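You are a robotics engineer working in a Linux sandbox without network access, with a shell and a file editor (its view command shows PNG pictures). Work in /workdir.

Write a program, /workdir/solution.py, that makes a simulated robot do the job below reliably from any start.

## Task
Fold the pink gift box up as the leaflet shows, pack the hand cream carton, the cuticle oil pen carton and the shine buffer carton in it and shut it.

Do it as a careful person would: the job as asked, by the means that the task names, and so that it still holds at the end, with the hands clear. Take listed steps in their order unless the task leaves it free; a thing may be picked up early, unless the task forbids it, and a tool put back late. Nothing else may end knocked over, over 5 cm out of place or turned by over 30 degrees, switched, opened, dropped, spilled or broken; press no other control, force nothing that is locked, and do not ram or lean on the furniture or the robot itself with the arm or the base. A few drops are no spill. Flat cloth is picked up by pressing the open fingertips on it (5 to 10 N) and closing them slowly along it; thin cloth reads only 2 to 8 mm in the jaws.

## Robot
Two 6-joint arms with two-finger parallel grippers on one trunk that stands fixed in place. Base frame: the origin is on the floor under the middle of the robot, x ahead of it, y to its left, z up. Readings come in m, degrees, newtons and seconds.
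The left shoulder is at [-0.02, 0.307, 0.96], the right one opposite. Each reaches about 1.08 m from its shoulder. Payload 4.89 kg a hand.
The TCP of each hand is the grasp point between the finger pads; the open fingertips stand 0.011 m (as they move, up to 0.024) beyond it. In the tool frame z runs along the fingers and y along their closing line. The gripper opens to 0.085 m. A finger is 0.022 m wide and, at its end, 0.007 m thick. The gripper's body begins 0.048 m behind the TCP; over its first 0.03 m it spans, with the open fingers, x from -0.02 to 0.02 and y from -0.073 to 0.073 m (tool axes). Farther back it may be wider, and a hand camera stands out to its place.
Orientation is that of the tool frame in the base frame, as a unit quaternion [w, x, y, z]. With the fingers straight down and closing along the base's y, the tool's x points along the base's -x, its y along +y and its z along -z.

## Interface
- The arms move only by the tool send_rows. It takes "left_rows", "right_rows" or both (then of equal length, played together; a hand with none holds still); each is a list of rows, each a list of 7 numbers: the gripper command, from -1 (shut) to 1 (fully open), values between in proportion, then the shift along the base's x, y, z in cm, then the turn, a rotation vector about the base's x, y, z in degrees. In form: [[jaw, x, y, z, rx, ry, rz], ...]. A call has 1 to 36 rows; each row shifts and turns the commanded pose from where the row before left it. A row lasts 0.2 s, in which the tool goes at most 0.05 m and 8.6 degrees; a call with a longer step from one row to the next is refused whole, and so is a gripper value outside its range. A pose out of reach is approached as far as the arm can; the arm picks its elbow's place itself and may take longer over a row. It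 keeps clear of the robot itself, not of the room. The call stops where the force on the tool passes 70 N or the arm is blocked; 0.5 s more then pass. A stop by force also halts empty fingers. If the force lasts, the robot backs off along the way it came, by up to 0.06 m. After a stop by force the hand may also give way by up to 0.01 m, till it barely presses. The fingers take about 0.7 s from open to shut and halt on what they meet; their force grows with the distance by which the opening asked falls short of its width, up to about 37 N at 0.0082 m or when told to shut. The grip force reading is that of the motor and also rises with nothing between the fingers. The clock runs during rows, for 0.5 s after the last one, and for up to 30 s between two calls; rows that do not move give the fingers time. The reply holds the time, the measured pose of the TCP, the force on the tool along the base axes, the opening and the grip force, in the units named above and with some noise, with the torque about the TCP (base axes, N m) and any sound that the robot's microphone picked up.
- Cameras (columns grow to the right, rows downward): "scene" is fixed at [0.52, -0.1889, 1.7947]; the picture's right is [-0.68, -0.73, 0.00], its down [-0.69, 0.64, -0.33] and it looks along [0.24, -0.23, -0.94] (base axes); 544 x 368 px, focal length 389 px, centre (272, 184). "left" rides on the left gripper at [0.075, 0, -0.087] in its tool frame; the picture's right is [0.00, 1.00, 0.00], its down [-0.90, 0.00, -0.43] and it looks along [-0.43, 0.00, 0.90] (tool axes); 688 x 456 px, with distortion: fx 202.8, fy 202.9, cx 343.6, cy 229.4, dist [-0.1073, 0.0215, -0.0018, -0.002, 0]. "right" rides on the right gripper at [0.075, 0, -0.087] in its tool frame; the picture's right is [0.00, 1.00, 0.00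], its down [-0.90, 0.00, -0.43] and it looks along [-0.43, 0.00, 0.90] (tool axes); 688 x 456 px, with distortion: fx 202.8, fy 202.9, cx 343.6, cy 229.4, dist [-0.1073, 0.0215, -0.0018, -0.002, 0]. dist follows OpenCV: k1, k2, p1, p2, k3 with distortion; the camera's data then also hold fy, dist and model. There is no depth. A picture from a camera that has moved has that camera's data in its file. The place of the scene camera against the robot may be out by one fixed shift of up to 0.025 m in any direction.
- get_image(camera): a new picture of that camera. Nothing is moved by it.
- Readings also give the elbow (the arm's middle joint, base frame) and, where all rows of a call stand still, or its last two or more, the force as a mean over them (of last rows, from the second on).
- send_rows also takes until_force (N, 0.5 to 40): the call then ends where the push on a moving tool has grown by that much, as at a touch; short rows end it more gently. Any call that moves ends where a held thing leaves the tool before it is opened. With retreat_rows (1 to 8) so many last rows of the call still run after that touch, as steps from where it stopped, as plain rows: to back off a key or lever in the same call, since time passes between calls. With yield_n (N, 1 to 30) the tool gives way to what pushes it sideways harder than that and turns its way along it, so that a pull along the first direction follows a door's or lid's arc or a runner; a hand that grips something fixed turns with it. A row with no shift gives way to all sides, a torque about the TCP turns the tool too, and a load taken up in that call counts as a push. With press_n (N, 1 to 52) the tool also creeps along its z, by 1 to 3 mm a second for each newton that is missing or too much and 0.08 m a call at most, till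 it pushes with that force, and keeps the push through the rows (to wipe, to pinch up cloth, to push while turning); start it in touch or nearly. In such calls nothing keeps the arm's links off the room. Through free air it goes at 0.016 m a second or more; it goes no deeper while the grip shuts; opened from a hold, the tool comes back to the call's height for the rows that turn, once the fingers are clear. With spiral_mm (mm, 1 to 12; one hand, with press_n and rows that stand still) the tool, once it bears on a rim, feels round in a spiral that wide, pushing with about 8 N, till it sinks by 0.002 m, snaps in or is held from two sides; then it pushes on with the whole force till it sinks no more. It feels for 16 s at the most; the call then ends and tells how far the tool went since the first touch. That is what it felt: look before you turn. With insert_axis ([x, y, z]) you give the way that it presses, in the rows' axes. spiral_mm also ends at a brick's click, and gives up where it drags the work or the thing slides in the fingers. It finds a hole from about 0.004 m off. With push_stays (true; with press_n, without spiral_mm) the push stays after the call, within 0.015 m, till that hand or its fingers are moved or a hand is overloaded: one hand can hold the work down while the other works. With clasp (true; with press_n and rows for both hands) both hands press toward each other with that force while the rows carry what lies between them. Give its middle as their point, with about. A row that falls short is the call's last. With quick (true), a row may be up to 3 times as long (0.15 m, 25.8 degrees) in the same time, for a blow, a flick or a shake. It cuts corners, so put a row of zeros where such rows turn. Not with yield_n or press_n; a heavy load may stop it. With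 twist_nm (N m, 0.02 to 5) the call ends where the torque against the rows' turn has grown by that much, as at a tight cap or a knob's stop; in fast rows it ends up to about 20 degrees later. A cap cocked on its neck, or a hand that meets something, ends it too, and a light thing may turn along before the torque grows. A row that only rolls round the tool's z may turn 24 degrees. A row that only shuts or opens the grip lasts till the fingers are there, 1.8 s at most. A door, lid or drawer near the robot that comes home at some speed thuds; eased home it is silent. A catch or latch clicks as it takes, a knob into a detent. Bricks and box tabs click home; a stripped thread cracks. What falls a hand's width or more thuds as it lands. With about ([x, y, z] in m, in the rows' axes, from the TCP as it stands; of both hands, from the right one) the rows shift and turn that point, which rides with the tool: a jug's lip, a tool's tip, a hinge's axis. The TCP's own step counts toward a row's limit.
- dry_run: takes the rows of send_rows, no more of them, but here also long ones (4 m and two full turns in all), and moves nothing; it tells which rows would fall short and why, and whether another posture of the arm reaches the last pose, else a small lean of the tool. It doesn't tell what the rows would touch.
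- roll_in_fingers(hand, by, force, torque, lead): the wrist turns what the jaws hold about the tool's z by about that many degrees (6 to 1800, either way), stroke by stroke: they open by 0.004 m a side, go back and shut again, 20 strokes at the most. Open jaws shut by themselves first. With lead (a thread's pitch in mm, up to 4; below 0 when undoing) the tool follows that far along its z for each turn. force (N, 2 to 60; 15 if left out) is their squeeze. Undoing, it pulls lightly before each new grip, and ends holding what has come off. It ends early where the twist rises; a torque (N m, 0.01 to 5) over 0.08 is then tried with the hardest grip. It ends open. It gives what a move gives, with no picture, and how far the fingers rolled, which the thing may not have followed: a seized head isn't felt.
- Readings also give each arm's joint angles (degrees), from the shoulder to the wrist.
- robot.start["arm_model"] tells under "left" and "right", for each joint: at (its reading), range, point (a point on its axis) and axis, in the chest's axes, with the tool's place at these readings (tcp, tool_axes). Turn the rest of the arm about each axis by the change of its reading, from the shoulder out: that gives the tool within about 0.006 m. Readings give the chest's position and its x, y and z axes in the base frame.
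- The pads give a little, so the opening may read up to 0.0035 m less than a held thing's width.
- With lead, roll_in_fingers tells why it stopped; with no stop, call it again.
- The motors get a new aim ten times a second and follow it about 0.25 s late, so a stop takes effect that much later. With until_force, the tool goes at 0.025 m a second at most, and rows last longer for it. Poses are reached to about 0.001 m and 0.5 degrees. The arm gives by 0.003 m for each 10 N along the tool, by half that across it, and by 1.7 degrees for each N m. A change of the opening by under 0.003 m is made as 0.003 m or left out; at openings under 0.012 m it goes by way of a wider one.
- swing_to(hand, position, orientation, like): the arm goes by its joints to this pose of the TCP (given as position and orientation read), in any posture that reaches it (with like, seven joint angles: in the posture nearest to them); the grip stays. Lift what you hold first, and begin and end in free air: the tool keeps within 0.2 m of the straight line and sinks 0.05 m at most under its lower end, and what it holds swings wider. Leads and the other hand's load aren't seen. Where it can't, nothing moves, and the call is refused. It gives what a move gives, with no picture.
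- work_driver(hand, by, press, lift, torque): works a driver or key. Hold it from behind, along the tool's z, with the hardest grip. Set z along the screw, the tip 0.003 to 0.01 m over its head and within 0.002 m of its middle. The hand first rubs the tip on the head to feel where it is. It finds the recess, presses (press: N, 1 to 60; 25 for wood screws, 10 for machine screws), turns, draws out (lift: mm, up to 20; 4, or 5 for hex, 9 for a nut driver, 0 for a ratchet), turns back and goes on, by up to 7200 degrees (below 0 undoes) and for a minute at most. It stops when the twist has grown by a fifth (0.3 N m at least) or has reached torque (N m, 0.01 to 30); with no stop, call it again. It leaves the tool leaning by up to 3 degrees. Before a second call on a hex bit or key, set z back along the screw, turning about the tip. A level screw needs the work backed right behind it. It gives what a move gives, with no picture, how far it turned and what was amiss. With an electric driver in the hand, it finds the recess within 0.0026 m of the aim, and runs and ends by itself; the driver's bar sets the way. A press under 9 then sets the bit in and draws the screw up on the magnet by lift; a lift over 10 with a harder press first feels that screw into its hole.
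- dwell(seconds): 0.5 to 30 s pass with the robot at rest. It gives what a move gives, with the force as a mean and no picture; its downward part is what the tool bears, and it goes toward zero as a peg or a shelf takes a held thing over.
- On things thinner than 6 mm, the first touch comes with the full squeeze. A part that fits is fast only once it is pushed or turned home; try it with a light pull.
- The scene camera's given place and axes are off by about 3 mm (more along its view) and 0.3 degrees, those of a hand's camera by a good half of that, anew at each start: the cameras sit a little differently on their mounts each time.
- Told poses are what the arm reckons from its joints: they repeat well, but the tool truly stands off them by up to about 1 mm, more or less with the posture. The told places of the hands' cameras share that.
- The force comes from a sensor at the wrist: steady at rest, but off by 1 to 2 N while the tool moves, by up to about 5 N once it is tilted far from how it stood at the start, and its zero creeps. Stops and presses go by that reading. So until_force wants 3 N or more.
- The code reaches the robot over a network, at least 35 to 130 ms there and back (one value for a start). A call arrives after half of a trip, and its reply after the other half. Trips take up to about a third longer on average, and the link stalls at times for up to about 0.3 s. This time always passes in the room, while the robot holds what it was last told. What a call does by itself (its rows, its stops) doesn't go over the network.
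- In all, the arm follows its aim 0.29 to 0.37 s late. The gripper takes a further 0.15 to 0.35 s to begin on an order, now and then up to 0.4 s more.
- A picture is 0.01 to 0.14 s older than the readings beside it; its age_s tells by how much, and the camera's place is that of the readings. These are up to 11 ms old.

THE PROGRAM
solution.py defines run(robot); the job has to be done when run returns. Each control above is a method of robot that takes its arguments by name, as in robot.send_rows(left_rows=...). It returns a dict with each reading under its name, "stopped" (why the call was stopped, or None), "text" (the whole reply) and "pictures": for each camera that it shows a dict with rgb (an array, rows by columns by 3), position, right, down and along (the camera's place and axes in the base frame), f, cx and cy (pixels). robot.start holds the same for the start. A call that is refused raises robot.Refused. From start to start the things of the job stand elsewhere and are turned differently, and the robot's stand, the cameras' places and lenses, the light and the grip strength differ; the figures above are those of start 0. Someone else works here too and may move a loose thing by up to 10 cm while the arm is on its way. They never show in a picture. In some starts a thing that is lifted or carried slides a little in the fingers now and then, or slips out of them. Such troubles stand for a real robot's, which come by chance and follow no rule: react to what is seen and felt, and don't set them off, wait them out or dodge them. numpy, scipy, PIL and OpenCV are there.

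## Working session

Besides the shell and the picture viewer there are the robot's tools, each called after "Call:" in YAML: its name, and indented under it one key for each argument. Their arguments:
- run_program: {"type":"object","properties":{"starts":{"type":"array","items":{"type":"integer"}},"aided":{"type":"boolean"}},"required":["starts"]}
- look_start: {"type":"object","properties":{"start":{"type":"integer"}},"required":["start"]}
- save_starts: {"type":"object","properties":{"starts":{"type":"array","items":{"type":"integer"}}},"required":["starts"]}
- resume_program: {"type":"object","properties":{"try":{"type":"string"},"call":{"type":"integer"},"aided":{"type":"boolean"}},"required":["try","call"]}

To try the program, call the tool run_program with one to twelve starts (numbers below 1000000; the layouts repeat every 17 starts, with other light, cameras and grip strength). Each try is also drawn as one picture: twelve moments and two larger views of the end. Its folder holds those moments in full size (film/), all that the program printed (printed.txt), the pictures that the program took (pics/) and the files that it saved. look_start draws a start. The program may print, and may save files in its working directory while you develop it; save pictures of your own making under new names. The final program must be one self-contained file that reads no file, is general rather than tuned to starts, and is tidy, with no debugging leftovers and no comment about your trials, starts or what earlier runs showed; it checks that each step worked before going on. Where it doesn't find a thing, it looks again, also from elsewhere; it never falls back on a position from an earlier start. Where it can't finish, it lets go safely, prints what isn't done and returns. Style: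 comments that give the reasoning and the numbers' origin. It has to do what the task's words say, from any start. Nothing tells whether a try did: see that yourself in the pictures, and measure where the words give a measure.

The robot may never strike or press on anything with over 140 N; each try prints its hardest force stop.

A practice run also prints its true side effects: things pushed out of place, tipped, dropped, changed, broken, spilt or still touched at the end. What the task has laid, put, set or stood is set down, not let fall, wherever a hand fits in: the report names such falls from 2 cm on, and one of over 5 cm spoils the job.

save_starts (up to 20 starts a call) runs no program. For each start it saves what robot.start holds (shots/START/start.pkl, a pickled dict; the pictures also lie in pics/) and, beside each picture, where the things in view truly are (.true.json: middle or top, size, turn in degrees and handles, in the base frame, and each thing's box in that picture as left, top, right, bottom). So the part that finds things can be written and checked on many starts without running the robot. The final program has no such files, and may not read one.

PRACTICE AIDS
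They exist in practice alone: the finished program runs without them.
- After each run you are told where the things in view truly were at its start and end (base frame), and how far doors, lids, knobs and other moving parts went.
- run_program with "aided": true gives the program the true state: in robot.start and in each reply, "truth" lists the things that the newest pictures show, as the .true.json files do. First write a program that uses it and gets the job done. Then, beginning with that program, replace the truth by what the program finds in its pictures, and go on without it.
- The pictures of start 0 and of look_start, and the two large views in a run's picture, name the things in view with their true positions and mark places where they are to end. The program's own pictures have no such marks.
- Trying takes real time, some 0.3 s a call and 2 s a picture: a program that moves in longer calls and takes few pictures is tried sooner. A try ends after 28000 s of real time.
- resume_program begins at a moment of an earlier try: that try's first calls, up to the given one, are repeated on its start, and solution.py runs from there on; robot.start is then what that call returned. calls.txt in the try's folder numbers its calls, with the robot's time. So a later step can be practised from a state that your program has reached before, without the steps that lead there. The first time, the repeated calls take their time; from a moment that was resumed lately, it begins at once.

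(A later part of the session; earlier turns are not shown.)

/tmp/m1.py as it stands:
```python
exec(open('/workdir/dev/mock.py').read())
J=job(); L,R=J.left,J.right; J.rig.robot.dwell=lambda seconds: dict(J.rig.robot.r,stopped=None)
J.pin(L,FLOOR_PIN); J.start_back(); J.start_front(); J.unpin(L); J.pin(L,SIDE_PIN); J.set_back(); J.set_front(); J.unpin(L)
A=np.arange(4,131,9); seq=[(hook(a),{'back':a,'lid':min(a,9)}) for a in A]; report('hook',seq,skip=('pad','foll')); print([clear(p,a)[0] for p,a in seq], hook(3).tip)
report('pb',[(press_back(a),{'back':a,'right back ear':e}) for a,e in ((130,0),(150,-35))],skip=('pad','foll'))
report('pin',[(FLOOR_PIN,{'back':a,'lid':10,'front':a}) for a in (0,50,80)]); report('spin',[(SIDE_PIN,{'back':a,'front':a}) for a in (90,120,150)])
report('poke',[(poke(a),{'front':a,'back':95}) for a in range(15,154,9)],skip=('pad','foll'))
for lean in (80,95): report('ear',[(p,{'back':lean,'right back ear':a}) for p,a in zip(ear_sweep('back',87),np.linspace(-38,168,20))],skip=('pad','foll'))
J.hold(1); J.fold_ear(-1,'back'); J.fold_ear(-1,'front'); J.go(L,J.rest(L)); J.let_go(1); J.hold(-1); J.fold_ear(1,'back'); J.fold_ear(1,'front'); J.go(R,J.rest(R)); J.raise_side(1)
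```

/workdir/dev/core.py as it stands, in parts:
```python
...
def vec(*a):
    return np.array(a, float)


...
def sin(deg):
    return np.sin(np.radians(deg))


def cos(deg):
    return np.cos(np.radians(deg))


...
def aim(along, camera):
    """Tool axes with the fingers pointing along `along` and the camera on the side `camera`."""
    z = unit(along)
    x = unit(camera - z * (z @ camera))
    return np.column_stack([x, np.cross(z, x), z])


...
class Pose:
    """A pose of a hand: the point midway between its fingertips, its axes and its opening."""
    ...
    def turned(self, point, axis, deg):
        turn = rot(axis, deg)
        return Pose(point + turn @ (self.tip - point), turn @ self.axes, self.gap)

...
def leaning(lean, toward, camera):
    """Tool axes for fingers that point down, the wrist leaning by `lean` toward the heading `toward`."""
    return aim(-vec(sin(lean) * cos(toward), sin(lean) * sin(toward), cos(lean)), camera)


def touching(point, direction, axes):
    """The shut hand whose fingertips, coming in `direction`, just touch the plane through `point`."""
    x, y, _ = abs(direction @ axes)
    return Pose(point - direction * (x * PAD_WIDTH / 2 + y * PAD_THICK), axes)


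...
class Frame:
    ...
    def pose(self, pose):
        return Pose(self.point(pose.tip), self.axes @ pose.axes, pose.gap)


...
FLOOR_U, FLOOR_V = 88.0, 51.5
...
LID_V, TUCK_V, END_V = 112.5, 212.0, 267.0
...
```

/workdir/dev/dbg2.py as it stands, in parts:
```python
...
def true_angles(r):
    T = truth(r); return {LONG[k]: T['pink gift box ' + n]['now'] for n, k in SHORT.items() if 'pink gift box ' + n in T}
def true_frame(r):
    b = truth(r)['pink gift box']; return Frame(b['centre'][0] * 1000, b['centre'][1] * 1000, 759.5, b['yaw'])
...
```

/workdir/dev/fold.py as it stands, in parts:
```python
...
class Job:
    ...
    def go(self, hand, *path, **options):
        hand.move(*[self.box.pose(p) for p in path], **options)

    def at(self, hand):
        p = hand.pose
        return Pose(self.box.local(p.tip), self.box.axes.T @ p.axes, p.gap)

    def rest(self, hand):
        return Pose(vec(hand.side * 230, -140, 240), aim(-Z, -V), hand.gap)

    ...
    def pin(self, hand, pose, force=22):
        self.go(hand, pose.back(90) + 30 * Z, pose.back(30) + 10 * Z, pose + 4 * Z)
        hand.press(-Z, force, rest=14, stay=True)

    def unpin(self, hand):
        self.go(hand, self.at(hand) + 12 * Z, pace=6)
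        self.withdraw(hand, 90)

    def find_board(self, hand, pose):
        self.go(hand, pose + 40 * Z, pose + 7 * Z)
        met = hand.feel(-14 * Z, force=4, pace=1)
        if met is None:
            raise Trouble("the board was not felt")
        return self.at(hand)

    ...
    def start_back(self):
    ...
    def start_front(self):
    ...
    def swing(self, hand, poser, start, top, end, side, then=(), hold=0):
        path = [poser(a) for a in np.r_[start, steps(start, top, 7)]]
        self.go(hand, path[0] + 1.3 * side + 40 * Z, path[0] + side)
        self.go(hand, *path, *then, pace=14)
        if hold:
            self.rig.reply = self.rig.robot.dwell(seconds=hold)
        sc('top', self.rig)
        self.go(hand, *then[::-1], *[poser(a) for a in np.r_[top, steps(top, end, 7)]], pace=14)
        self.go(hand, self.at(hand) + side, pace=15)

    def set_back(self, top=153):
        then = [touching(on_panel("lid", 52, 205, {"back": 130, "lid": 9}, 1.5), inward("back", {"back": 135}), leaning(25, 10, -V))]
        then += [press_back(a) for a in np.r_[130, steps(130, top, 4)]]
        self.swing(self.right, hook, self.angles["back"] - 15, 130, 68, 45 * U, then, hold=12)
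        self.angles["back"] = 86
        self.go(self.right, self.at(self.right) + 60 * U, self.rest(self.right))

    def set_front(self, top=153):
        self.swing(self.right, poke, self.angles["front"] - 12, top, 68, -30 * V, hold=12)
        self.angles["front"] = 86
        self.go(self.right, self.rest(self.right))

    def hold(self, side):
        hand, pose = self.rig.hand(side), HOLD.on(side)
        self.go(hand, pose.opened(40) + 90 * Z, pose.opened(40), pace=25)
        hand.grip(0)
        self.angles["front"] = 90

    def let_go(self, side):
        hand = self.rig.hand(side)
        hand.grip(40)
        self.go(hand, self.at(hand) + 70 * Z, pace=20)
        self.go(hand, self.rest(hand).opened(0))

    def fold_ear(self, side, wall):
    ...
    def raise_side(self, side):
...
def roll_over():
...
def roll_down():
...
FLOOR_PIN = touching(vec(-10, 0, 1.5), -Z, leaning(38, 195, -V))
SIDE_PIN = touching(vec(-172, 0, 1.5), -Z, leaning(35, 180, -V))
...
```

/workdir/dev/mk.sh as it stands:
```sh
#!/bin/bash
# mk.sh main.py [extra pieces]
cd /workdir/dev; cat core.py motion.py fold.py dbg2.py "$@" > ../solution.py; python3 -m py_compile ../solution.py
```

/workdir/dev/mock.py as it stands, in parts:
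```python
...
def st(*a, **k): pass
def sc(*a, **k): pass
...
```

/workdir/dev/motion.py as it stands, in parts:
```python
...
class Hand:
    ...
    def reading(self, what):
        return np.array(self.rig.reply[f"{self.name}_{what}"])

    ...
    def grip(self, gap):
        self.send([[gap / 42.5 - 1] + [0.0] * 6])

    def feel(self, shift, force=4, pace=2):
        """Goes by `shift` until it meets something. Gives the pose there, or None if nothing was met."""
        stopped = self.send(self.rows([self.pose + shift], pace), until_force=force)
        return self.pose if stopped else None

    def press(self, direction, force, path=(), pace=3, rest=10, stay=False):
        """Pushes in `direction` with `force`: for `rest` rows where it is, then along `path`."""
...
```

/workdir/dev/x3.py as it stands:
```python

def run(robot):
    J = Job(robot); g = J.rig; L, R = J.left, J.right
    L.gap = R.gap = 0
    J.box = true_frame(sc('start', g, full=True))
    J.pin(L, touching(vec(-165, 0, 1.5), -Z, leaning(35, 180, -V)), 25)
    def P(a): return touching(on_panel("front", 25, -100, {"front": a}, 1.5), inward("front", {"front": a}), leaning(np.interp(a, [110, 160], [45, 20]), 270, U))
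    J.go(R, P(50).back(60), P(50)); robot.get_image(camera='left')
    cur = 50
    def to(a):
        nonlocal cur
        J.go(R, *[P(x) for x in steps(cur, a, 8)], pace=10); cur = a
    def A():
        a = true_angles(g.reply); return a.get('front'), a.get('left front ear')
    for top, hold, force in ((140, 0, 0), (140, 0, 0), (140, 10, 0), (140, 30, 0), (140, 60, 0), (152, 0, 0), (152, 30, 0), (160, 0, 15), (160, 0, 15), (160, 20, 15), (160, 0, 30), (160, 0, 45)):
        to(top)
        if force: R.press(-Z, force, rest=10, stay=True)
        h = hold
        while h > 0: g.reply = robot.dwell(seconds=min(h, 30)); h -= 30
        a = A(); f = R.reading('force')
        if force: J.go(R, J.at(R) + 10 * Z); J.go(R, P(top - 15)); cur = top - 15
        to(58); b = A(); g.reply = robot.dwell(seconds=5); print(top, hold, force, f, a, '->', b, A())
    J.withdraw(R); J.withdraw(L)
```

```bash
cd /workdir && cat dev/check.py dev/mock.py dev/mont.py; python3 /tmp/m1.py
```

```text
import pickle, sys
exec(open('/workdir/dev/core.py').read())
def seg_box(a, b, hx, ht):
    a, b = vec(0, *a), vec(0, *b); z = unit(b - a); x = vec(1, 0, 0)
    return ((a + b) / 2, np.column_stack([x, np.cross(z, x), z]), vec(hx, ht, np.linalg.norm(b - a) / 2 + ht * 0.6))
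def abox(x0, x1, y0, y1, z0, z1):
    return (vec(x0 + x1, y0 + y1, z0 + z1) / 2, np.eye(3), abs(vec(x1 - x0, y1 - y0, z1 - z0)) / 2)
def hand_boxes(gap):
    h, t = gap / 2, tip_depth(gap); B = {}
    drv = np.array([np.interp(gap, [0, 42, 85], [56, 65, 66]), np.interp(gap, [0, 42, 85], [-64, -76, -89])])
    for s in (1, -1):
        B['pad%d' % s] = abox(-11, 11, s * h, s * (h + 7.2), t - 37.5, t)
        B['foll%d' % s] = abox(-8, 8, s * (h + 7), s * (h + 12), t - 40, t - 6)
        B['knuck%d' % s] = seg_box((s * (h + 8), t - 44), (s * (h + 26), t - 49), 13.5, 6)
        B['coup%d' % s] = seg_box((s * (h + 26), t - 49), (s * drv[0], drv[1]), 13.5, 6)
        B['link%d' % s] = seg_box((s * (h + 8), t - 46), (s * 13, -82), 19.5, 5.5)
        B['drv%d' % s] = seg_box((s * 30, -85), (s * drv[0], drv[1]), 12, 7)
    B['palm'] = abox(-15, 15, -22, 22, -95, -48); B['palm2'] = abox(-20, 20, -42, 42, -95, -70)
    B['cam'] = abox(64, 98, -20, 20, -117, -80); B['arm'] = abox(37, 66, -8, 8, -127, -103); B['block'] = abox(-56, -32, -20, 20, -125, -80)
    for k in range(2):
        Rk = rot(Z, 45 * k); B['base%d' % k] = (vec(0, 0, -131), Rk, vec(37.5, 17, 39)); B['base%d' % (k + 2)] = (vec(0, 0, -131), Rk, vec(17, 37.5, 39))
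        B['wrist%d' % k] = (vec(0, 0, -235), Rk, vec(42, 19, 65)); B['wrist%d' % (k + 2)] = (vec(0, 0, -235), Rk, vec(19, 42, 65))
    return B
def sdf(pose, P, skip=()):
    q = (P - pose.tcp) @ pose.axes; best = (1e9, None, None)
    for n, (c, R, h) in hand_boxes(pose.gap).items():
        if n.rstrip('-0123') in skip: continue
        d = abs((q - c) @ R) - h; d = np.linalg.norm(np.maximum(d, 0), axis=1) + np.minimum(d.max(1), 0)
        i = d.argmin()
        if d[i] < best[0]: best = (d[i], n, i)
    return best
def hand_points(pose):
    g = np.array(np.meshgrid(*[np.linspace(-1, 1, 4)] * 3)).reshape(3, -1).T; N = []; P = []
    for n, (c, R, h) in hand_boxes(pose.gap).items(): P.append(c + (g * h) @ R.T); N += [n] * len(g)
    return pose.tcp + np.vstack(P) @ pose.axes.T, N
_S = {}
for n, (_, _, _, o) in PANELS.items():
    o = np.array(o, float); pts = []
    for a, b in zip(o, np.roll(o, -1, 0)): pts += list(np.linspace(a, b, int(np.linalg.norm(b - a) / 2) + 2))
    for u in np.arange(o[:, 0].min(), o[:, 0].max(), 4):
        for v in np.arange(o[:, 1].min(), o[:, 1].max(), 4):
            if cv2.pointPolygonTest(o.astype(np.float32), (float(u), float(v)), False) > 0: pts.append((u, v))
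    _S[n] = np.c_[np.array(pts), np.zeros(len(pts))]
def box_points(angles, only=None, but=()):
    T = placed(angles); P = []; N = []
    for n, s in _S.items():
        if n in but or (only and n not in only): continue
        P.append(s @ T[n][0].T + T[n][1]); N += [n] * len(s)
    return np.vstack(P), N
def clear(pose, angles, skip=(), but=(), only=None):
    P, N = box_points(angles, only, but); d, part, i = sdf(pose, P, skip)
    return round(d - 1.5, 1), part, N[i]
def low(pose):
    P, N = hand_points(pose); m = np.array([not n.startswith(('pad', 'foll')) for n in N]); i = np.where(m)[0][P[m, 2].argmin()]
    return round(P[i, 2] + 1.5, 1), N[i]
def hands(a, b):
    P, N = hand_points(b); d, part, i = sdf(a, P); return round(d, 1), part, N[i]
def report(tag, seq, skip=('pad',), other=None):
    """seq: list of (pose, angles)"""
    w = min(((clear(p, a, skip), i) for i, (p, a) in enumerate(seq)), key=lambda x: x[0][0])
    w2 = min(((clear(p, a), i) for i, (p, a) in enumerate(seq)), key=lambda x: x[0][0])
    s = '%s: body %s@%d all %s@%d low %s' % (tag, w[0], w[1], w2[0], w2[1], min(low(p) for p, a in seq))
    if other is not None: s += ' hands %s' % (min(hands(p, other) for p, a in seq),)
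    print(s.replace('np.float64', '').replace("'", ''))
MODEL = pickle.load(open('/workdir/shots/10/start.pkl', 'rb'))['arm_model']
def fk(h, q):
    m = MODEL[h]; p = np.array(m['tcp']); R = np.array(m['tool_axes']).T
    for j in (6, 5, 4, 3, 1, 0):
        r = rot(m['axis'][j], q[j] - m['at'][j]); c = np.array(m['point'][j]); p = c + r @ (p - c); R = r @ R
    return (p + [0, 0, 0.96]) * 1000, R
def ik(h, pose, q0=None):
    m = MODEL[h]; q0 = np.array(m['at'] if q0 is None else q0, float); J = [0, 1, 3, 4, 5, 6]
    def f(x):
        q = q0.copy(); q[J] = x; p, R = fk(h, q)
        return np.r_[p - pose.tcp, 200 * Rotation.from_matrix(R @ pose.axes.T).as_rotvec()]
    lo, hi = np.array(m['range'])[J].T
    r = least_squares(f, np.clip(q0[J], lo + 1e-3, hi - 1e-3), bounds=(lo, hi)); q = q0.copy(); q[J] = r.x
    return q, np.linalg.norm(r.fun)
def reachable(h, poses, F=Frame(734, -230, 759.5, -90)):
    q = None; out = []
    for p in poses:
        q, e = ik(h, F.pose(p), q); out.append((e, q))
    Q = np.array([o[1] for o in out])
    print('   ik', h, 'err %.1f' % max(o[0] for o in out), 'min', Q.min(0).round()[[0, 1, 3, 4, 5, 6]], 'max', Q.max(0).round()[[0, 1, 3, 4, 5, 6]])
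# offline run of the motion code: reports clearances of free moves (pace>=20), hand-hand gaps, reach
exec(open('/workdir/dev/check.py').read())
import traceback
for _f in ('motion', 'fold'): exec(compile(open('/workdir/dev/%s.py' % _f).read(), _f, 'exec'))
def st(*a, **k): pass
def sc(*a, **k): pass
class Mock:
    def __init__(s, F):
        s.start = {k: v for k, v in pickle.load(open('/workdir/shots/10/start.pkl', 'rb')).items() if k != 'pictures'}; s.start['stopped'] = None
        s.r = dict(s.start); s.q = {'left': None, 'right': None}; s.F = F; s.J = None; s.lim = 5
    def local(s, h, p, R, gap):
        return Pose(s.F.local(p + R[:, 2] * tip_depth(gap)), s.F.axes.T @ R, gap)
    def get(s, h):
        w, x, y, z = s.r[h + '_orientation']
        return np.array(s.r[h + '_position']) * 1000, Rotation.from_quat([x, y, z, w]).as_matrix(), s.r[h + '_finger_gap'] * 1000
    def send_rows(s, left_rows=None, right_rows=None, **o):
        fr = sys._getframe(); pace = 0; where = []
        while fr:
            if fr.f_code.co_name == 'move': pace = fr.f_locals['pace']
            if fr.f_code.co_filename == 'fold' and fr.f_code.co_name != 'go': where.append('%s:%d' % (fr.f_code.co_name, fr.f_lineno))
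            fr = fr.f_back
        for h, rows in (('left', left_rows), ('right', right_rows)):
            if not rows: continue
            if 'until_force' in o: rows = rows[:max(1, len(rows) // 2)]
            p, R, gap = s.get(h); other = s.local(h, *s.get('left' if h == 'right' else 'right')); w = (99,); hh = (99,); lo = (99,); e = 0; el = 180; w2 = 90; j6 = 0
            for r in rows:
                assert np.linalg.norm(r[1:4]) <= 5 and np.linalg.norm(r[4:]) <= 8.6
                n = 1 + int(np.linalg.norm(r[1:4]) * 10 / 8)
                for k in range(n):
                    p = p + np.array(r[1:4]) * 10 / n; R = Rotation.from_rotvec(np.radians(r[4:]) / n).as_matrix() @ R; gap = (r[0] + 1) * 42.5
                    P = s.local(h, p, R, gap)
                    if pace >= 20: w = min(w, clear(P, s.J.angles))
                hh = min(hh, hands(P, other)); lo = min(lo, low(P))
                s.q[h], er = ik(h, Pose(p + R[:, 2] * tip_depth(gap), R, gap), s.q[h]); e = max(e, er); el = min(el, abs(s.q[h][3])); w2 = min(w2, abs(s.q[h][5])); j6 = max(j6, abs(s.q[h][6]))
            x, y, z, ww = Rotation.from_matrix(R).as_quat()
            s.r.update({h + '_position': p / 1000, h + '_orientation': [ww, x, y, z], h + '_finger_gap': gap / 1000})
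            msg = [('box', w)] * int(w[0] < s.lim) + [('hands', hh)] * int(hh[0] < 20) + [('low', lo)] * int(lo[0] < 6) + [('ik', round(e))] * int(e > 1) + [('elbow', round(el))] * int(el < 25) + [('wrist2', round(w2))] * int(w2 < 20) + [('j6', round(j6))] * int(j6 > 165)
            if msg: print(h[0].upper(), '<'.join(where), str(msg).replace('np.float64', '').replace("'", '').replace('(', '').replace(')', ''))
        return dict(s.r, stopped='touch' if 'until_force' in o else None)
def job(x=735, y=-200, yaw=-90, **angles):
    m = Mock(Frame(x, y, 759.5, yaw)); J = Job(m); m.J = J; J.box = m.F; J.angles = {k.replace('_', ' '): v for k, v in angles.items()}
    J.left.grip(0); J.right.grip(0); J.go(J.left, J.rest(J.left), pace=19); J.go(J.right, J.rest(J.right), pace=19); return J
import sys,glob,cv2,numpy as np,os
# mont.py RUN [cols] [scale] names...
run=sorted(glob.glob('/workdir/runs/%s*'%sys.argv[1]))[-1] if sys.argv[1]!='-' else sorted(glob.glob('/workdir/runs/*'))[-1]
cols=int(sys.argv[2]); sc=float(sys.argv[3])
fs=[]
for p in sys.argv[4:]:
    if ':' in p:
        p,a,b=p.split(':'); l=[f for f in sorted(glob.glob(run+'/pics/'+p+'.png')) if not os.path.basename(f).startswith('000')]; fs+=l[int(a or 0):int(b) if b else None]
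    else: fs+=sorted(glob.glob(run+'/pics/'+p+'.png'))+sorted(glob.glob(run+'/'+p+'.png'))
ims=[]
for f in fs:
    im=cv2.imread(f)
    if os.environ.get('ROT') and 'scene' not in f: im=cv2.rotate(im,cv2.ROTATE_180)
    if os.environ.get('CROP') and 'scene' in f:
        x0,y0,x1,y1=map(int,os.environ['CROP'].split(',')); im=im[y0:y1,x0:x1]
    im=cv2.resize(im,(int(688*sc),int(456*sc)),interpolation=cv2.INTER_CUBIC if sc>=0.8 else cv2.INTER_AREA)
    cv2.putText(im,os.path.basename(f)[:-4],(4,16),0,0.5,(0,255,255),1); ims.append(im)
while len(ims)%cols: ims.append(ims[0]*0)
cv2.imwrite('/tmp/a.png',np.vstack([np.hstack(ims[i:i+cols]) for i in range(0,len(ims),cols)])); print(run,len(fs))
L pin:28 [box, 4.2, pad1, floor]
R swing:76<start_back:61 [low, 5.4, coup-1]
R swing:77<start_back:61 [low, 5.4, coup-1]
L pin:28 [box, 4.1, pad1, left inner]
R swing:76<set_back:87 [box, -5.1, pad-1, front]
hook: body ((4.9), knuck1, tuck)@7 all ((-5.1), pad1, tuck)@0 low ((5.4), coup-1)
[np.float64(-5.1), np.float64(-3.3), np.float64(-2.6), np.float64(-1.6), np.float64(-1.0), np.float64(-0.1), np.float64(1.3), np.float64(2.1), np.float64(2.8), np.float64(4.4), np.float64(5.2), np.float64(4.7), np.float64(2.8), np.float64(1.5), np.float64(-0.5)] [ 56.6751977  240.79037507   6.5       ]
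pb: body ((23.5), cam, tuck)@0 all ((0.2), pad-1, back)@0 low ((63.7), knuck-1)
pin: body ((2.7), foll1, floor)@0 all ((0.6), pad1, floor)@0 low ((23.1), knuck1)
spin: body ((2.5), foll1, left inner)@0 all ((0.4), pad1, left inner)@0 low ((25.5), knuck1)
poke: body ((22.2), knuck-1, front)@1 all ((-5.1), pad-1, front)@1 low ((15.8), knuck1)
ear: body ((9.5), coup1, right wing)@0 all ((-5.1), pad1, right back ear)@2 low ((14.5), coup-1)
ear: body ((1.3), link1, right wing)@19 all ((-4.6), pad-1, right back ear)@0 low ((14.5), coup-1)
L hold:98 [box, 2.2, link-1, left front ear]
```

View /workdir/start0/pics/000_scene.png

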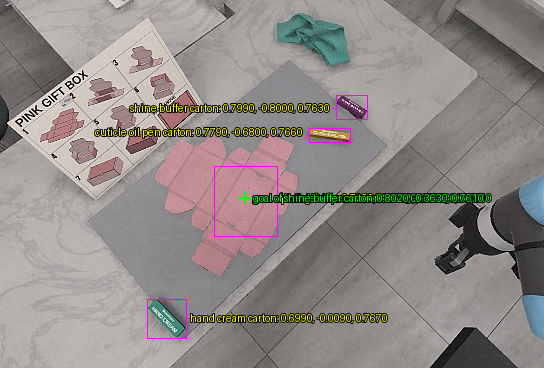

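```bash
cd /workdir && python3 - <<'E'
s=open('dev/fold.py').read()
s=s.replace("""        self.go(hand, path[0] + 1.3 * side + 40 * Z, path[0] + side)
        self.go(hand, *path, *then, pace=14)""","""        self.go(hand, path[0] + 1.5 * side + 90 * Z, path[0] + side)
        self.go(hand, *path, *then, pace=14)""")
open('dev/fold.py','w').write(s)
open('dev/x4.py','w').write('''
def run(robot):
    J = Job(robot); g = J.rig; L, R = J.left, J.right
    L.grip(0); R.grip(0)
    J.box = true_frame(robot.start)
    J.go(L, J.rest(L)); J.go(R, J.rest(R))
    def look(tag):
        r = sc(tag, g, full=True); J.box = true_frame(r); a = true_angles(r)
        for k in ('front', 'back'):
            if k in a: J.angles[k] = a[k]
    J.pin(L, FLOOR_PIN, 35); J.start_back(); look('back started'); J.start_front(); look('front started'); J.unpin(L); look('unpinned')
    J.pin(L, SIDE_PIN); J.set_back(); look('back set'); J.set_front(); J.unpin(L); look('walls')
    J.hold(1); J.box = true_frame(sc('held', g))
    J.fold_ear(-1, 'back'); J.fold_ear(-1, 'front'); J.go(L, J.rest(L))
    J.let_go(1); look('free')
    J.hold(-1)
    J.fold_ear(1, 'back'); J.fold_ear(1, 'front'); J.go(R, J.rest(R)); sc('ears', g, full=True)
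    J.raise_side(1); sc('raised', g); sc('', g, 'right')
    P = roll_over()
    for i in range(0, 9, 3): J.go(R, *P[i:i + 3], pace=10); sc('over', g, 'right')
    P = roll_down()
    J.go(R, P[0], pace=3); sc('open', g, 'right')
    for i in range(1, 10, 3): J.go(R, *P[i:i + 3], pace=3); st('', g); sc('down', g, 'right')
    R.grip(0); st('', g); print(R.reading('finger_gap')); sc('squeezed', g, 'right')
    R.grip(30); J.go(R, J.at(R) + 80 * Z, pace=20); sc('end', g, 'right'); J.go(R, J.rest(R)); sc('end', g, full=True)
''')
E
python3 /tmp/m1.py | head -6; dev/mk.sh x4.py
```

```text
L pin:28 [box, 4.2, pad1, floor]
R swing:76<start_back:61 [low, 5.4, coup-1]
R swing:77<start_back:61 [low, 5.4, coup-1]
L pin:28 [box, 4.1, pad1, left inner]
R swing:76<set_back:87 [box, -5.1, pad1, front]
hook: body ((4.9), knuck1, tuck)@7 all ((-5.1), pad1, tuck)@0 low ((5.4), coup-1)
```

Call:
run_program:
  starts: [10]
  aided: true

```text
start 10: the program crashed; ended at 141 s after 54 calls; force stops 1, the hardest at 100 N; side effects: gift left inner is still touched; picture: runs/022_start10/film.png
truly, at the start (base frame, m): pink gift box middle [0.734, -0.215, 0.759], turned -91.0 degrees; hand cream carton middle [0.786, 0.14, 0.767], turned 76.0 degrees; pink gift box inside top [0.738, -0.215, 0.761], turned -91.0 degrees; cuticle oil pen carton middle [0.742, -0.612, 0.766], turned 35.0 degrees; shine buffer carton middle [0.876, -0.611, 0.766], turned -82.0 degrees; pink gift box left front ear middle [0.655, -0.107, 0.759], turned to -0.0 degrees (shut 90.0, open 0.0); pink gift box left inner wall middle [0.737, -0.029, 0.759], turned to -0.0 degrees (shut 90.0, open 0.0); pink gift box left wall top middle [0.737, -0.062, 0.759], turned to -0.0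 degrees (shut 90.0, open 0.0); pink gift box left outer wall middle [0.736, -0.096, 0.759], turned to 0.0 degrees (shut 90.0, open 0.0); pink gift box front wall middle [0.653, -0.214, 0.759], turned to 0.0 degrees (shut 90.0, open 0.0); pink gift box left back ear middle [0.816, -0.109, 0.759], turned to 0.0 degrees (shut 90.0, open 0.0); pink gift box right inner wall middle [0.732, -0.401, 0.759], turned to -0.0 degrees (shut 90.0, open 0.0); pink gift box right front ear middle [0.652, -0.322, 0.759], turned to -0.0 degrees (shut 90.0, open 0.0); pink gift box right wall top middle [0.732, -0.368, 0.759], turned to -0.0 degrees (shut 90.0, open 0.0); pink gift box right outer wall middle [0.733, -0.334, 0.759], turned to 0.0 degrees (shut 90.0, open 0.0); pink gift box back wall middle [0.817, -0.216, 0.759], turned to -0.0 degrees (shut 90.0, open 0.0)
truly, at the end (base frame, m): pink gift box middle [0.737, -0.215, 0.759], turned -90.0 degrees; hand cream carton middle [0.787, 0.14, 0.767], turned 76.0 degrees; pink gift box inside top [0.741, -0.215, 0.761], turned -90.0 degrees; cuticle oil pen carton middle [0.742, -0.612, 0.766], turned 35.0 degrees; shine buffer carton middle [0.876, -0.611, 0.766], turned -82.0 degrees; pink gift box left inner wall middle [0.738, -0.029, 0.759], turned to 0.3 degrees (shut 90.0, open 0.0); pink gift box left wall top middle [0.738, -0.062, 0.759], turned to -0.2 degrees (shut 90.0, open 0.0); pink gift box left outer wall middle [0.738, -0.096, 0.759], turned to 0.0 degrees (shut 90.0, open 0.0); pink gift box front wall middle [0.655, -0.215, 0.759], turned to 0.0 degrees (shut 90.0, open 0.0); pink gift box right front ear middle [0.656, -0.322, 0.759], turned to 0.0 degrees (shut 90.0, open 0.0); pink gift box left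 front ear middle [0.657, -0.107, 0.759], turned to 0.0 degrees (shut 90.0, open 0.0); pink gift box left back ear middle [0.818, -0.108, 0.76], turned to 0.0 degrees (shut 90.0, open 0.0); pink gift box right outer wall middle [0.736, -0.334, 0.759], turned to 0.1 degrees (shut 90.0, open 0.0); pink gift box left lid wing middle [0.9, -0.117, 0.76], turned to 0.1 degrees (shut 90.0, open 0.0); pink gift box right wall top middle [0.736, -0.368, 0.76], turned to -0.0 degrees (shut 90.0, open 0.0); pink gift box back wall middle [0.819, -0.216, 0.76], turned to 0.2 degrees (shut 90.0, open 0.0)
truly, parts that move: pink gift box left front ear turns from 90 (shut) to 0 (open) degrees: -0 at the start, -0 to -0 on the way, 0 at the end; pink gift box left inner wall turns from 90 (shut) to 0 (open) degrees: -0 at the start, -0 to 0.3 on the way, 0.3 at the end; pink gift box left wall top turns from 90 (shut) to 0 (open) degrees: -0 at the start, -0.2 to -0 on the way, -0.2 at the end; pink gift box left outer wall turns from 90 (shut) to 0 (open) degrees: 0 at the start, 0 to 0.1 on the way, 0 at the end; pink gift box front wall turns from 90 (shut) to 0 (open) degrees: 0 at the start, 0 to 0 on the way, 0 at the end; pink gift box left back ear turns from 90 (shut) to 0 (open) degrees: 0 at the start, 0 to 0 on the way, 0 at the end; pink gift box right inner wall turns from 90 (shut) to 0 (open) degrees: -0 at the start, -0 to -0 on the way, -0 at the end; pink gift box right front ear turns from 90 (shut) to 0 (open) degrees: -0 at the start, -0 to -0 on the way, 0 at the end
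up, crept [-17.5  -0.1  -0.1] L-6,2,34 R-0,-1,-0 735,-215,759/-90 t0 
top L-4,2,34 R2,-1,1  
back started L-4,1,34 R0,-0,-0 735,-215,759/-90 t0 
up, crept [-0.5 78.6 -1.5] L-3,1,34 R-0,-1,-0 736,-215,759/-90 t0 
top L-4,0,34 R-1,-1,-1  
front started L-3,1,33 R-0,-1,-1 736,-215,759/-90 t0 
unpinned L-0,-1,-0 R-0,-1,-1 736,-215,759/-90 t0 
top L-3,-1,22 R0,0,-0 737,-215,759/-90 t0 
back set L-2,-3,22 R1,0,-0 737,-215,759/-90 t0 
Traceback (most recent call last):
  File "solution.py", line 482, in run
    J.pin(L, SIDE_PIN); J.set_back(); look('back set'); J.set_front(); J.unpin(L); look('walls')
                                                        ~~~~~~~~~~~^^
  File "solution.py", line 345, in set_front
    self.swing(self.right, poke, self.angles["front"] - 12, top, 68, -30 * V, hold=12)
    ~~~~~~~~~~^^^^^^^^^^^^^^^^^^^^^^^^^^^^^^^^^^^^^^^^^^^^^^^^^^^^^^^^^^^^^^^^^^^^^^^^
  File "solution.py", line 330, in swing
    self.go(hand, *path, *then, pace=14)
    ~~~~~~~^^^^^^^^^^^^^^^^^^^^^^^^^^^^^
  File "solution.py", line 267, in go
    hand.move(*[self.box.pose(p) for p in path], **options)
    ~~~~~~~~~^^^^^^^^^^^^^^^^^^^^^^^^^^^^^^^^^^^^^^^^^^^^^^
  File "solution.py", line 228, in move
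    raise Trouble(f"the {self.name} hand was stopped: {stopped}")
<run_path>.Trouble: the right hand was stopped: stopped in row 4 (right hand): the force on the tool passed its limit at 100 N (the readings are from after the stop); the commanded pose is now the measured one
```

```bash
cd /workdir && cat runs/022_start10/calls.txt | cut -c1-260 | head -40; echo; cat dev/x1.py; cat runs/017_start10/printed.txt | head -40; ls runs/022_start10 runs/022_start10/pics
```

```text
1 1.7 s send_rows
2 3.5 s send_rows
3 4.4 s send_rows
4 5.7 s send_rows
5 8.2 s send_rows
6 11.8 s send_rows
7 16.0 s send_rows
8 18.9 s send_rows
9 20.4 s send_rows
10 21.3 s send_rows
11 24.2 s send_rows
12 30.1 s send_rows
13 30.2 s get_image
14 31.4 s send_rows
15 34.1 s send_rows
16 40.0 s send_rows
17 40.1 s get_image
18 44.2 s send_rows
19 45.7 s send_rows
20 50.0 s send_rows
21 50.0 s get_image
22 54.3 s send_rows
23 57.2 s send_rows
24 58.7 s send_rows
25 59.6 s send_rows
26 62.2 s send_rows
27 68.0 s send_rows
28 68.0 s get_image
29 68.9 s send_rows
30 69.8 s send_rows
31 72.4 s send_rows
32 75.5 s send_rows
33 75.5 s get_image
34 78.1 s send_rows
35 79.2 s send_rows
36 79.2 s get_image
37 80.4 s send_rows
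38 82.1 s send_rows
39 84.2 s send_rows
40 84.3 s get_image


def run(robot):
    J = Job(robot); g = J.rig; L, R = J.left, J.right
    J.box = true_frame(robot.start)
    L.grip(0); R.grip(0)
    J.go(L, J.rest(L)); J.go(R, J.rest(R))
    J.lift_back(); sc('lifted', g)
    J.sweep_back(); sc('swept', g)
    P = back_sweep(137)
    J.go(R, *P[::-1][:10], pace=15); sc('back', g)
    J.withdraw(R); J.withdraw(L); J.box = true_frame(sc('free', g, full=True))
    J.lift_front(); sc('flift', g)
    P = front_sweep(137)
    J.go(R, J.at(R) + vec(0, -40, 20), P[0].back(40) + -15 * V, P[0] + -25 * V)
    J.go(R, *P, pace=10); sc('fswept', g)
    J.go(R, *P[::-1][:14], pace=10); J.withdraw(R); J.withdraw(L); sc('free', g, full=True)
edge [ 77.5 232.3  -0.4] top [ 62.8 232.7   2.6] L-6,3,35 R-1,-3,0 735,-215,759/-91 t0 stopped in row 12 (right hand): the force on the tool changed by as much as was asked; the commanded pose now lies on the row's line, as far along as the tool got
up [ 44.4 218.9  67.1] L-6,2,35 R0,0,1 B=6 LID=-2 
lifted L-5,3,34 R0,0,-1  
swept L-4,1,23 R2,-2,1 740,-213,759/-88 t0 B=137 LID=14 T=1 lfe=1 lbe=-4 rw=-1 
back L-4,-0,23 R1,-2,0 B=86 LID=3 lbe=-1 
free L-0,-0,-0 R1,-0,0 739,-213,759/-88 t0 lfe=1 lbe=-1 rw=-1 
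edge [  30.  -117.4   -2.2] top [  29.8 -100.9    0.7] L-8,4,34 R-2,-1,0 740,-213,759/-88 t0 B=68 LID=1 rbe=-1 stopped in row 12 (right hand): the force on the tool changed by as much as was asked; the commanded pose now lies on the row's line, as far along as the tool got
up [ 30.1 -89.6  29.4] L-7,3,34 R0,0,0 F=21 
flift L-6,3,34 R1,0,-0  
fswept L-5,2,34 R-2,-1,2 741,-213,759/-88 t0 F=134 lfe=-0 
free L-0,0,0 R-0,0,-0 741,-213,759/-88 t0 rbe=-1 rw=-1 
runs/022_start10:
calls.txt
film
film.png
pics
printed.txt
solution.py

runs/022_start10/pics:
000_left.json
000_left.png
000_right.json
000_right.png
000_scene.json
000_scene.png
018_scene.json
018_scene.png
023_scene.json
023_scene.png
028_scene.json
028_scene.png
038_scene.json
038_scene.png
044_scene.json
044_scene.png
047_scene.json
047_scene.png
051_scene.json
051_scene.png
062_scene.json
062_scene.png
068_scene.json
068_scene.png
```

```bash
cd /workdir && cat runs/017_start10/calls.txt | cut -c1-260 | head -50; ls runs/017_start10
```

```text
1 1.7 s send_rows
2 3.5 s send_rows
3 4.4 s send_rows
4 5.7 s send_rows
5 8.4 s send_rows
6 11.9 s send_rows
7 16.2 s send_rows
8 19.0 s send_rows
9 21.2 s send_rows
10 22.2 s send_rows
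11 25.1 s send_rows
12 33.0 s send_rows
13 33.0 s get_image
14 34.0 s send_rows
15 34.0 s get_image
16 34.9 s send_rows
17 39.3 s send_rows
18 42.8 s send_rows
19 47.5 s send_rows
20 55.4 s send_rows
21 58.0 s send_rows
22 58.0 s get_image
23 62.5 s send_rows
24 62.6 s get_image
25 64.1 s send_rows
26 68.9 s send_rows
27 70.5 s send_rows
28 74.4 s send_rows
29 74.4 s get_image
30 77.2 s send_rows
31 80.7 s send_rows
32 84.0 s send_rows
33 86.7 s send_rows
34 88.0 s send_rows
35 88.9 s send_rows
36 91.8 s send_rows
37 98.9 s send_rows
38 99.0 s get_image
39 99.9 s send_rows
40 99.9 s get_image
41 102.5 s send_rows
42 108.0 s send_rows
43 108.0 s get_image
44 111.7 s send_rows
45 113.2 s send_rows
46 116.7 s send_rows
47 118.0 s send_rows
48 120.3 s send_rows
49 120.4 s get_image
calls.txt
film
film.png
pics
printed.txt
solution.py
```

```bash
cd /workdir && sed -n '/def find_board/,/def sweep_back/p;/def lift_front/,/^def /p' runs/017_start10/solution.py; python3 dev/mont.py 022 2 0.8 '018_scene' '038_scene'
```

```text
    def find_board(self, hand, pose):
        self.go(hand, pose + 40 * Z, pose + 7 * Z)
        met = hand.feel(-14 * Z, force=4, pace=1)
        if met is None:
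            raise Trouble("the board was not felt")
        return self.at(hand)

    def lift_by_edge(self, hand, axes, edge, push, force, arc):
        """Lifts a flat flap by the friction of a fingertip that is pressed against its cut edge."""
        top = self.find_board(hand, touching(edge + 10 * push + 1.5 * Z, -Z, axes))
        low = Pose(vec(*(edge - 13 * push)[:2], top.tip[2] - 2.4), axes)
        self.go(hand, top + 5 * Z, low + 7 * Z, low)
        self.go(hand, low)
        if hand.feel(self.box.axes @ (13 * push), force=4, pace=1) is None:
            raise Trouble("the flap's edge was not felt")
        here = Pose(self.at(hand).tip, axes)
        st('edge %s top %s' % (here.tip, top.tip), self.rig)
        hand.press(self.box.axes @ push, force, [self.box.pose(here + shift) for shift in arc], pace=12, rest=4)
        sc('up %s' % self.at(hand).tip, self.rig)
        self.go(hand, self.at(hand) + -15 * push)

    def lift_back(self):
        self.pin(self.left, touching(vec(0, 0, 1.5), -Z, leaning(35, 215, -V)), 35)
        spot = [on_panel("tuck", 72.5, 232, {"back": a, "lid": min(a, 10)}) for a in np.r_[0:44:2, 44:22:-3]]
        spot += [on_panel("tuck", 72.5, 232, {"back": 20, "lid": a}) for a in (6, 3)]
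        self.lift_by_edge(self.right, leaning(10, 270, -V), vec(72.5, 232, 0), -U, 7, spot[1:] - spot[0])

    def sweep_back(self, top=137):
    def lift_front(self):
        self.pin(self.left, FRONT_PIN, 35)
        spot = [on_panel("front", 30, -111.5, {"front": a}) for a in np.r_[0:55:2.5, 55:27:-4]]
        self.lift_by_edge(self.right, aim(-Z, U), vec(30, -111.5, 0), V, 14, spot[1:] - spot[0])


FRONT_PIN = touching(vec(-20, 22, 1.5), -Z, leaning(30, 190, -V))


def back_sweep(top):
/workdir/runs/022_start10 2
```

```bash
cd /workdir && diff <(sed -n '1,/def lift_back/p' runs/017_start10/solution.py) <(sed -n '1,/def start_back/p' runs/022_start10/solution.py); cat runs/022_start10/pics/018_scene.json | head -c 600
```

```text
75a76,84
>     def turned(self, point, axis, deg):
>         turn = rot(axis, deg)
>         return Pose(point + turn @ (self.tip - point), turn @ self.axes, self.gap)
> 
>     def on(self, side):
>         """A pose planned for the right end of the box, for that end (1) or mirrored for the left one (-1)."""
>         flip = vec(side, 1, 1)
>         return Pose(self.tip * flip, flip[:, None] * self.axes * vec(1, side, 1), self.gap)
> 
255c264
<         self.box = None
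---
>         self.box, self.angles = None, {}
274a284,287
>     def unpin(self, hand):
>         self.go(hand, self.at(hand) + 12 * Z, pace=6)
>         self.withdraw(hand, 90)
> 
282c295
<     def lift_by_edge(self, hand, axes, edge, push, force, arc):
---
>     def lift_by_edge(self, hand, axes, edge, push, force, carry):
286,287c299,300
<         self.go(hand, top + 5 * Z, low + 7 * Z, low)
<         self.go(hand, low)
---
>         self.go(hand, top + 5 * Z, low + 7 * Z, low, pace=15)
>         self.go(hand, low, pace=15)
290,294c303,306
<         here = Pose(self.at(hand).tip, axes)
<         st('edge %s top %s' % (here.tip, top.tip), self.rig)
<         hand.press(self.box.axes @ push, force, [self.box.pose(here + shift) for shift in arc], pace=12, rest=4)
<         sc('up %s' % self.at(hand).tip, self.rig)
<         self.go(hand, self.at(hand) + -15 * push)
---
>         path = carry(Pose(self.at(hand).tip, axes))
>         hand.press(self.box.axes @ push, force, [self.box.pose(p) for p in path], pace=14, rest=4)
>         sc('up, crept %s' % (self.at(hand).tip - path[-1].tip), self.rig)
>         self.go(hand, self.at(hand) + -15 * push, pace=15)
296c308
<     def lift_back(self):
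---
>     def start_back(self):
{"position": [0.5899, -0.2943, 1.8002], "right": [0.2082, -0.9781, 0.0], "down": [-0.9492, -0.202, -0.2414], "along": [0.2361, 0.0503, -0.9704], "f": 406.0, "cx": 272.0, "cy": 184.0, "age_s": 0.015}
```

View /workdir/runs/022_start10/film.png

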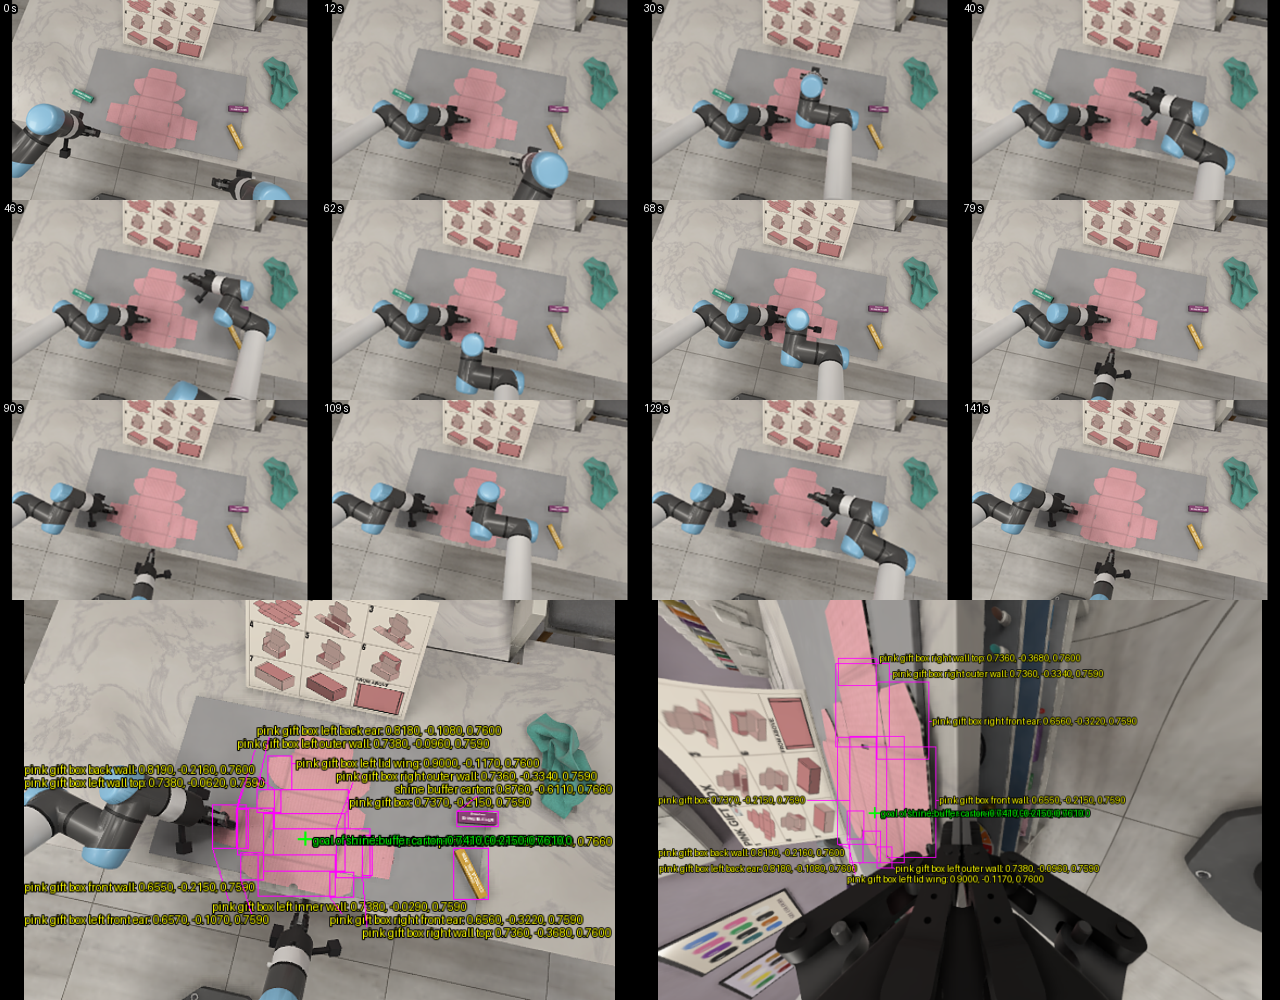

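```bash
cd /workdir && cat > dev/x5.py <<'E'

def run(robot):
    J = Job(robot); g = J.rig; L, R = J.left, J.right
    L.gap = R.gap = 0
    J.box = true_frame(sc('start', g))
    def trial(name, axes, edge, push, force, depth, path, top=None):
        if top is None:
            top = J.find_board(R, touching(edge + 10 * push + 1.5 * Z, -Z, axes)); f0 = R.reading('force')[2]
            J.go(R, top + 5 * Z)
            print('top %.2f f %.1f' % (top.tip[2], f0))
        low = Pose(vec(*(edge - 13 * push)[:2], top.tip[2] - depth), axes)
        J.go(R, low + 7 * Z, low, pace=15); J.go(R, low); z0 = J.at(R).tip[2]; f1 = R.reading('force')[2]
        R.feel(J.box.axes @ (13 * push), force=4, pace=1); e = J.at(R).tip
        P = path(Pose(e, axes))
        R.press(J.box.axes @ push, force, [J.box.pose(p) for p in P], pace=14, rest=4, stay=True)
        a = true_angles(robot.get_image(camera='right'))
        print(name, force, depth, 'z0 %.2f f %.1f' % (z0, f1), 'edge', e, 'crept', J.at(R).tip - P[-1].tip, J.box.axes.T @ R.reading('force'), {k: a.get(k) for k in ('front', 'back', 'lid', 'right wing', 'right front ear')})
        J.go(R, J.at(R) + -20 * push + 3 * Z, pace=10); J.go(R, low + 25 * Z)
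        return top
    back = lambda pose: [pose.turned(LID_V * V, U, a).turned(FLOOR_V * V, U, a) for a in (2, 4, 6)]
    back0 = lambda pose: [Pose(p.tip, pose.axes) for p in back(pose)]
    front = lambda pose: [pose + 60 * vec(0, 1 - cos(a), sin(a)) for a in (2, 4, 6, 8)]
    top = None
    for d in (2.0, 2.4, 2.8, 3.2): top = trial('back', leaning(6, 270, -V), vec(72.5, 232, 0), -U, 7, d, back, top)
    trial('back0', leaning(10, 270, -V), vec(72.5, 232, 0), -U, 7, 2.4, back0)
    J.go(R, J.at(R) + 60 * Z, J.rest(R)); top = None
    for d in (2.0, 2.4, 2.8, 3.2): top = trial('front', aim(-Z, U), vec(40, -111.5, 0), V, 14, d, front, top)
    trial('front', aim(-Z, U), vec(30, -111.5, 0), V, 9, 2.4, front)
E
dev/mk.sh x5.py
```

```text
(no output)
```

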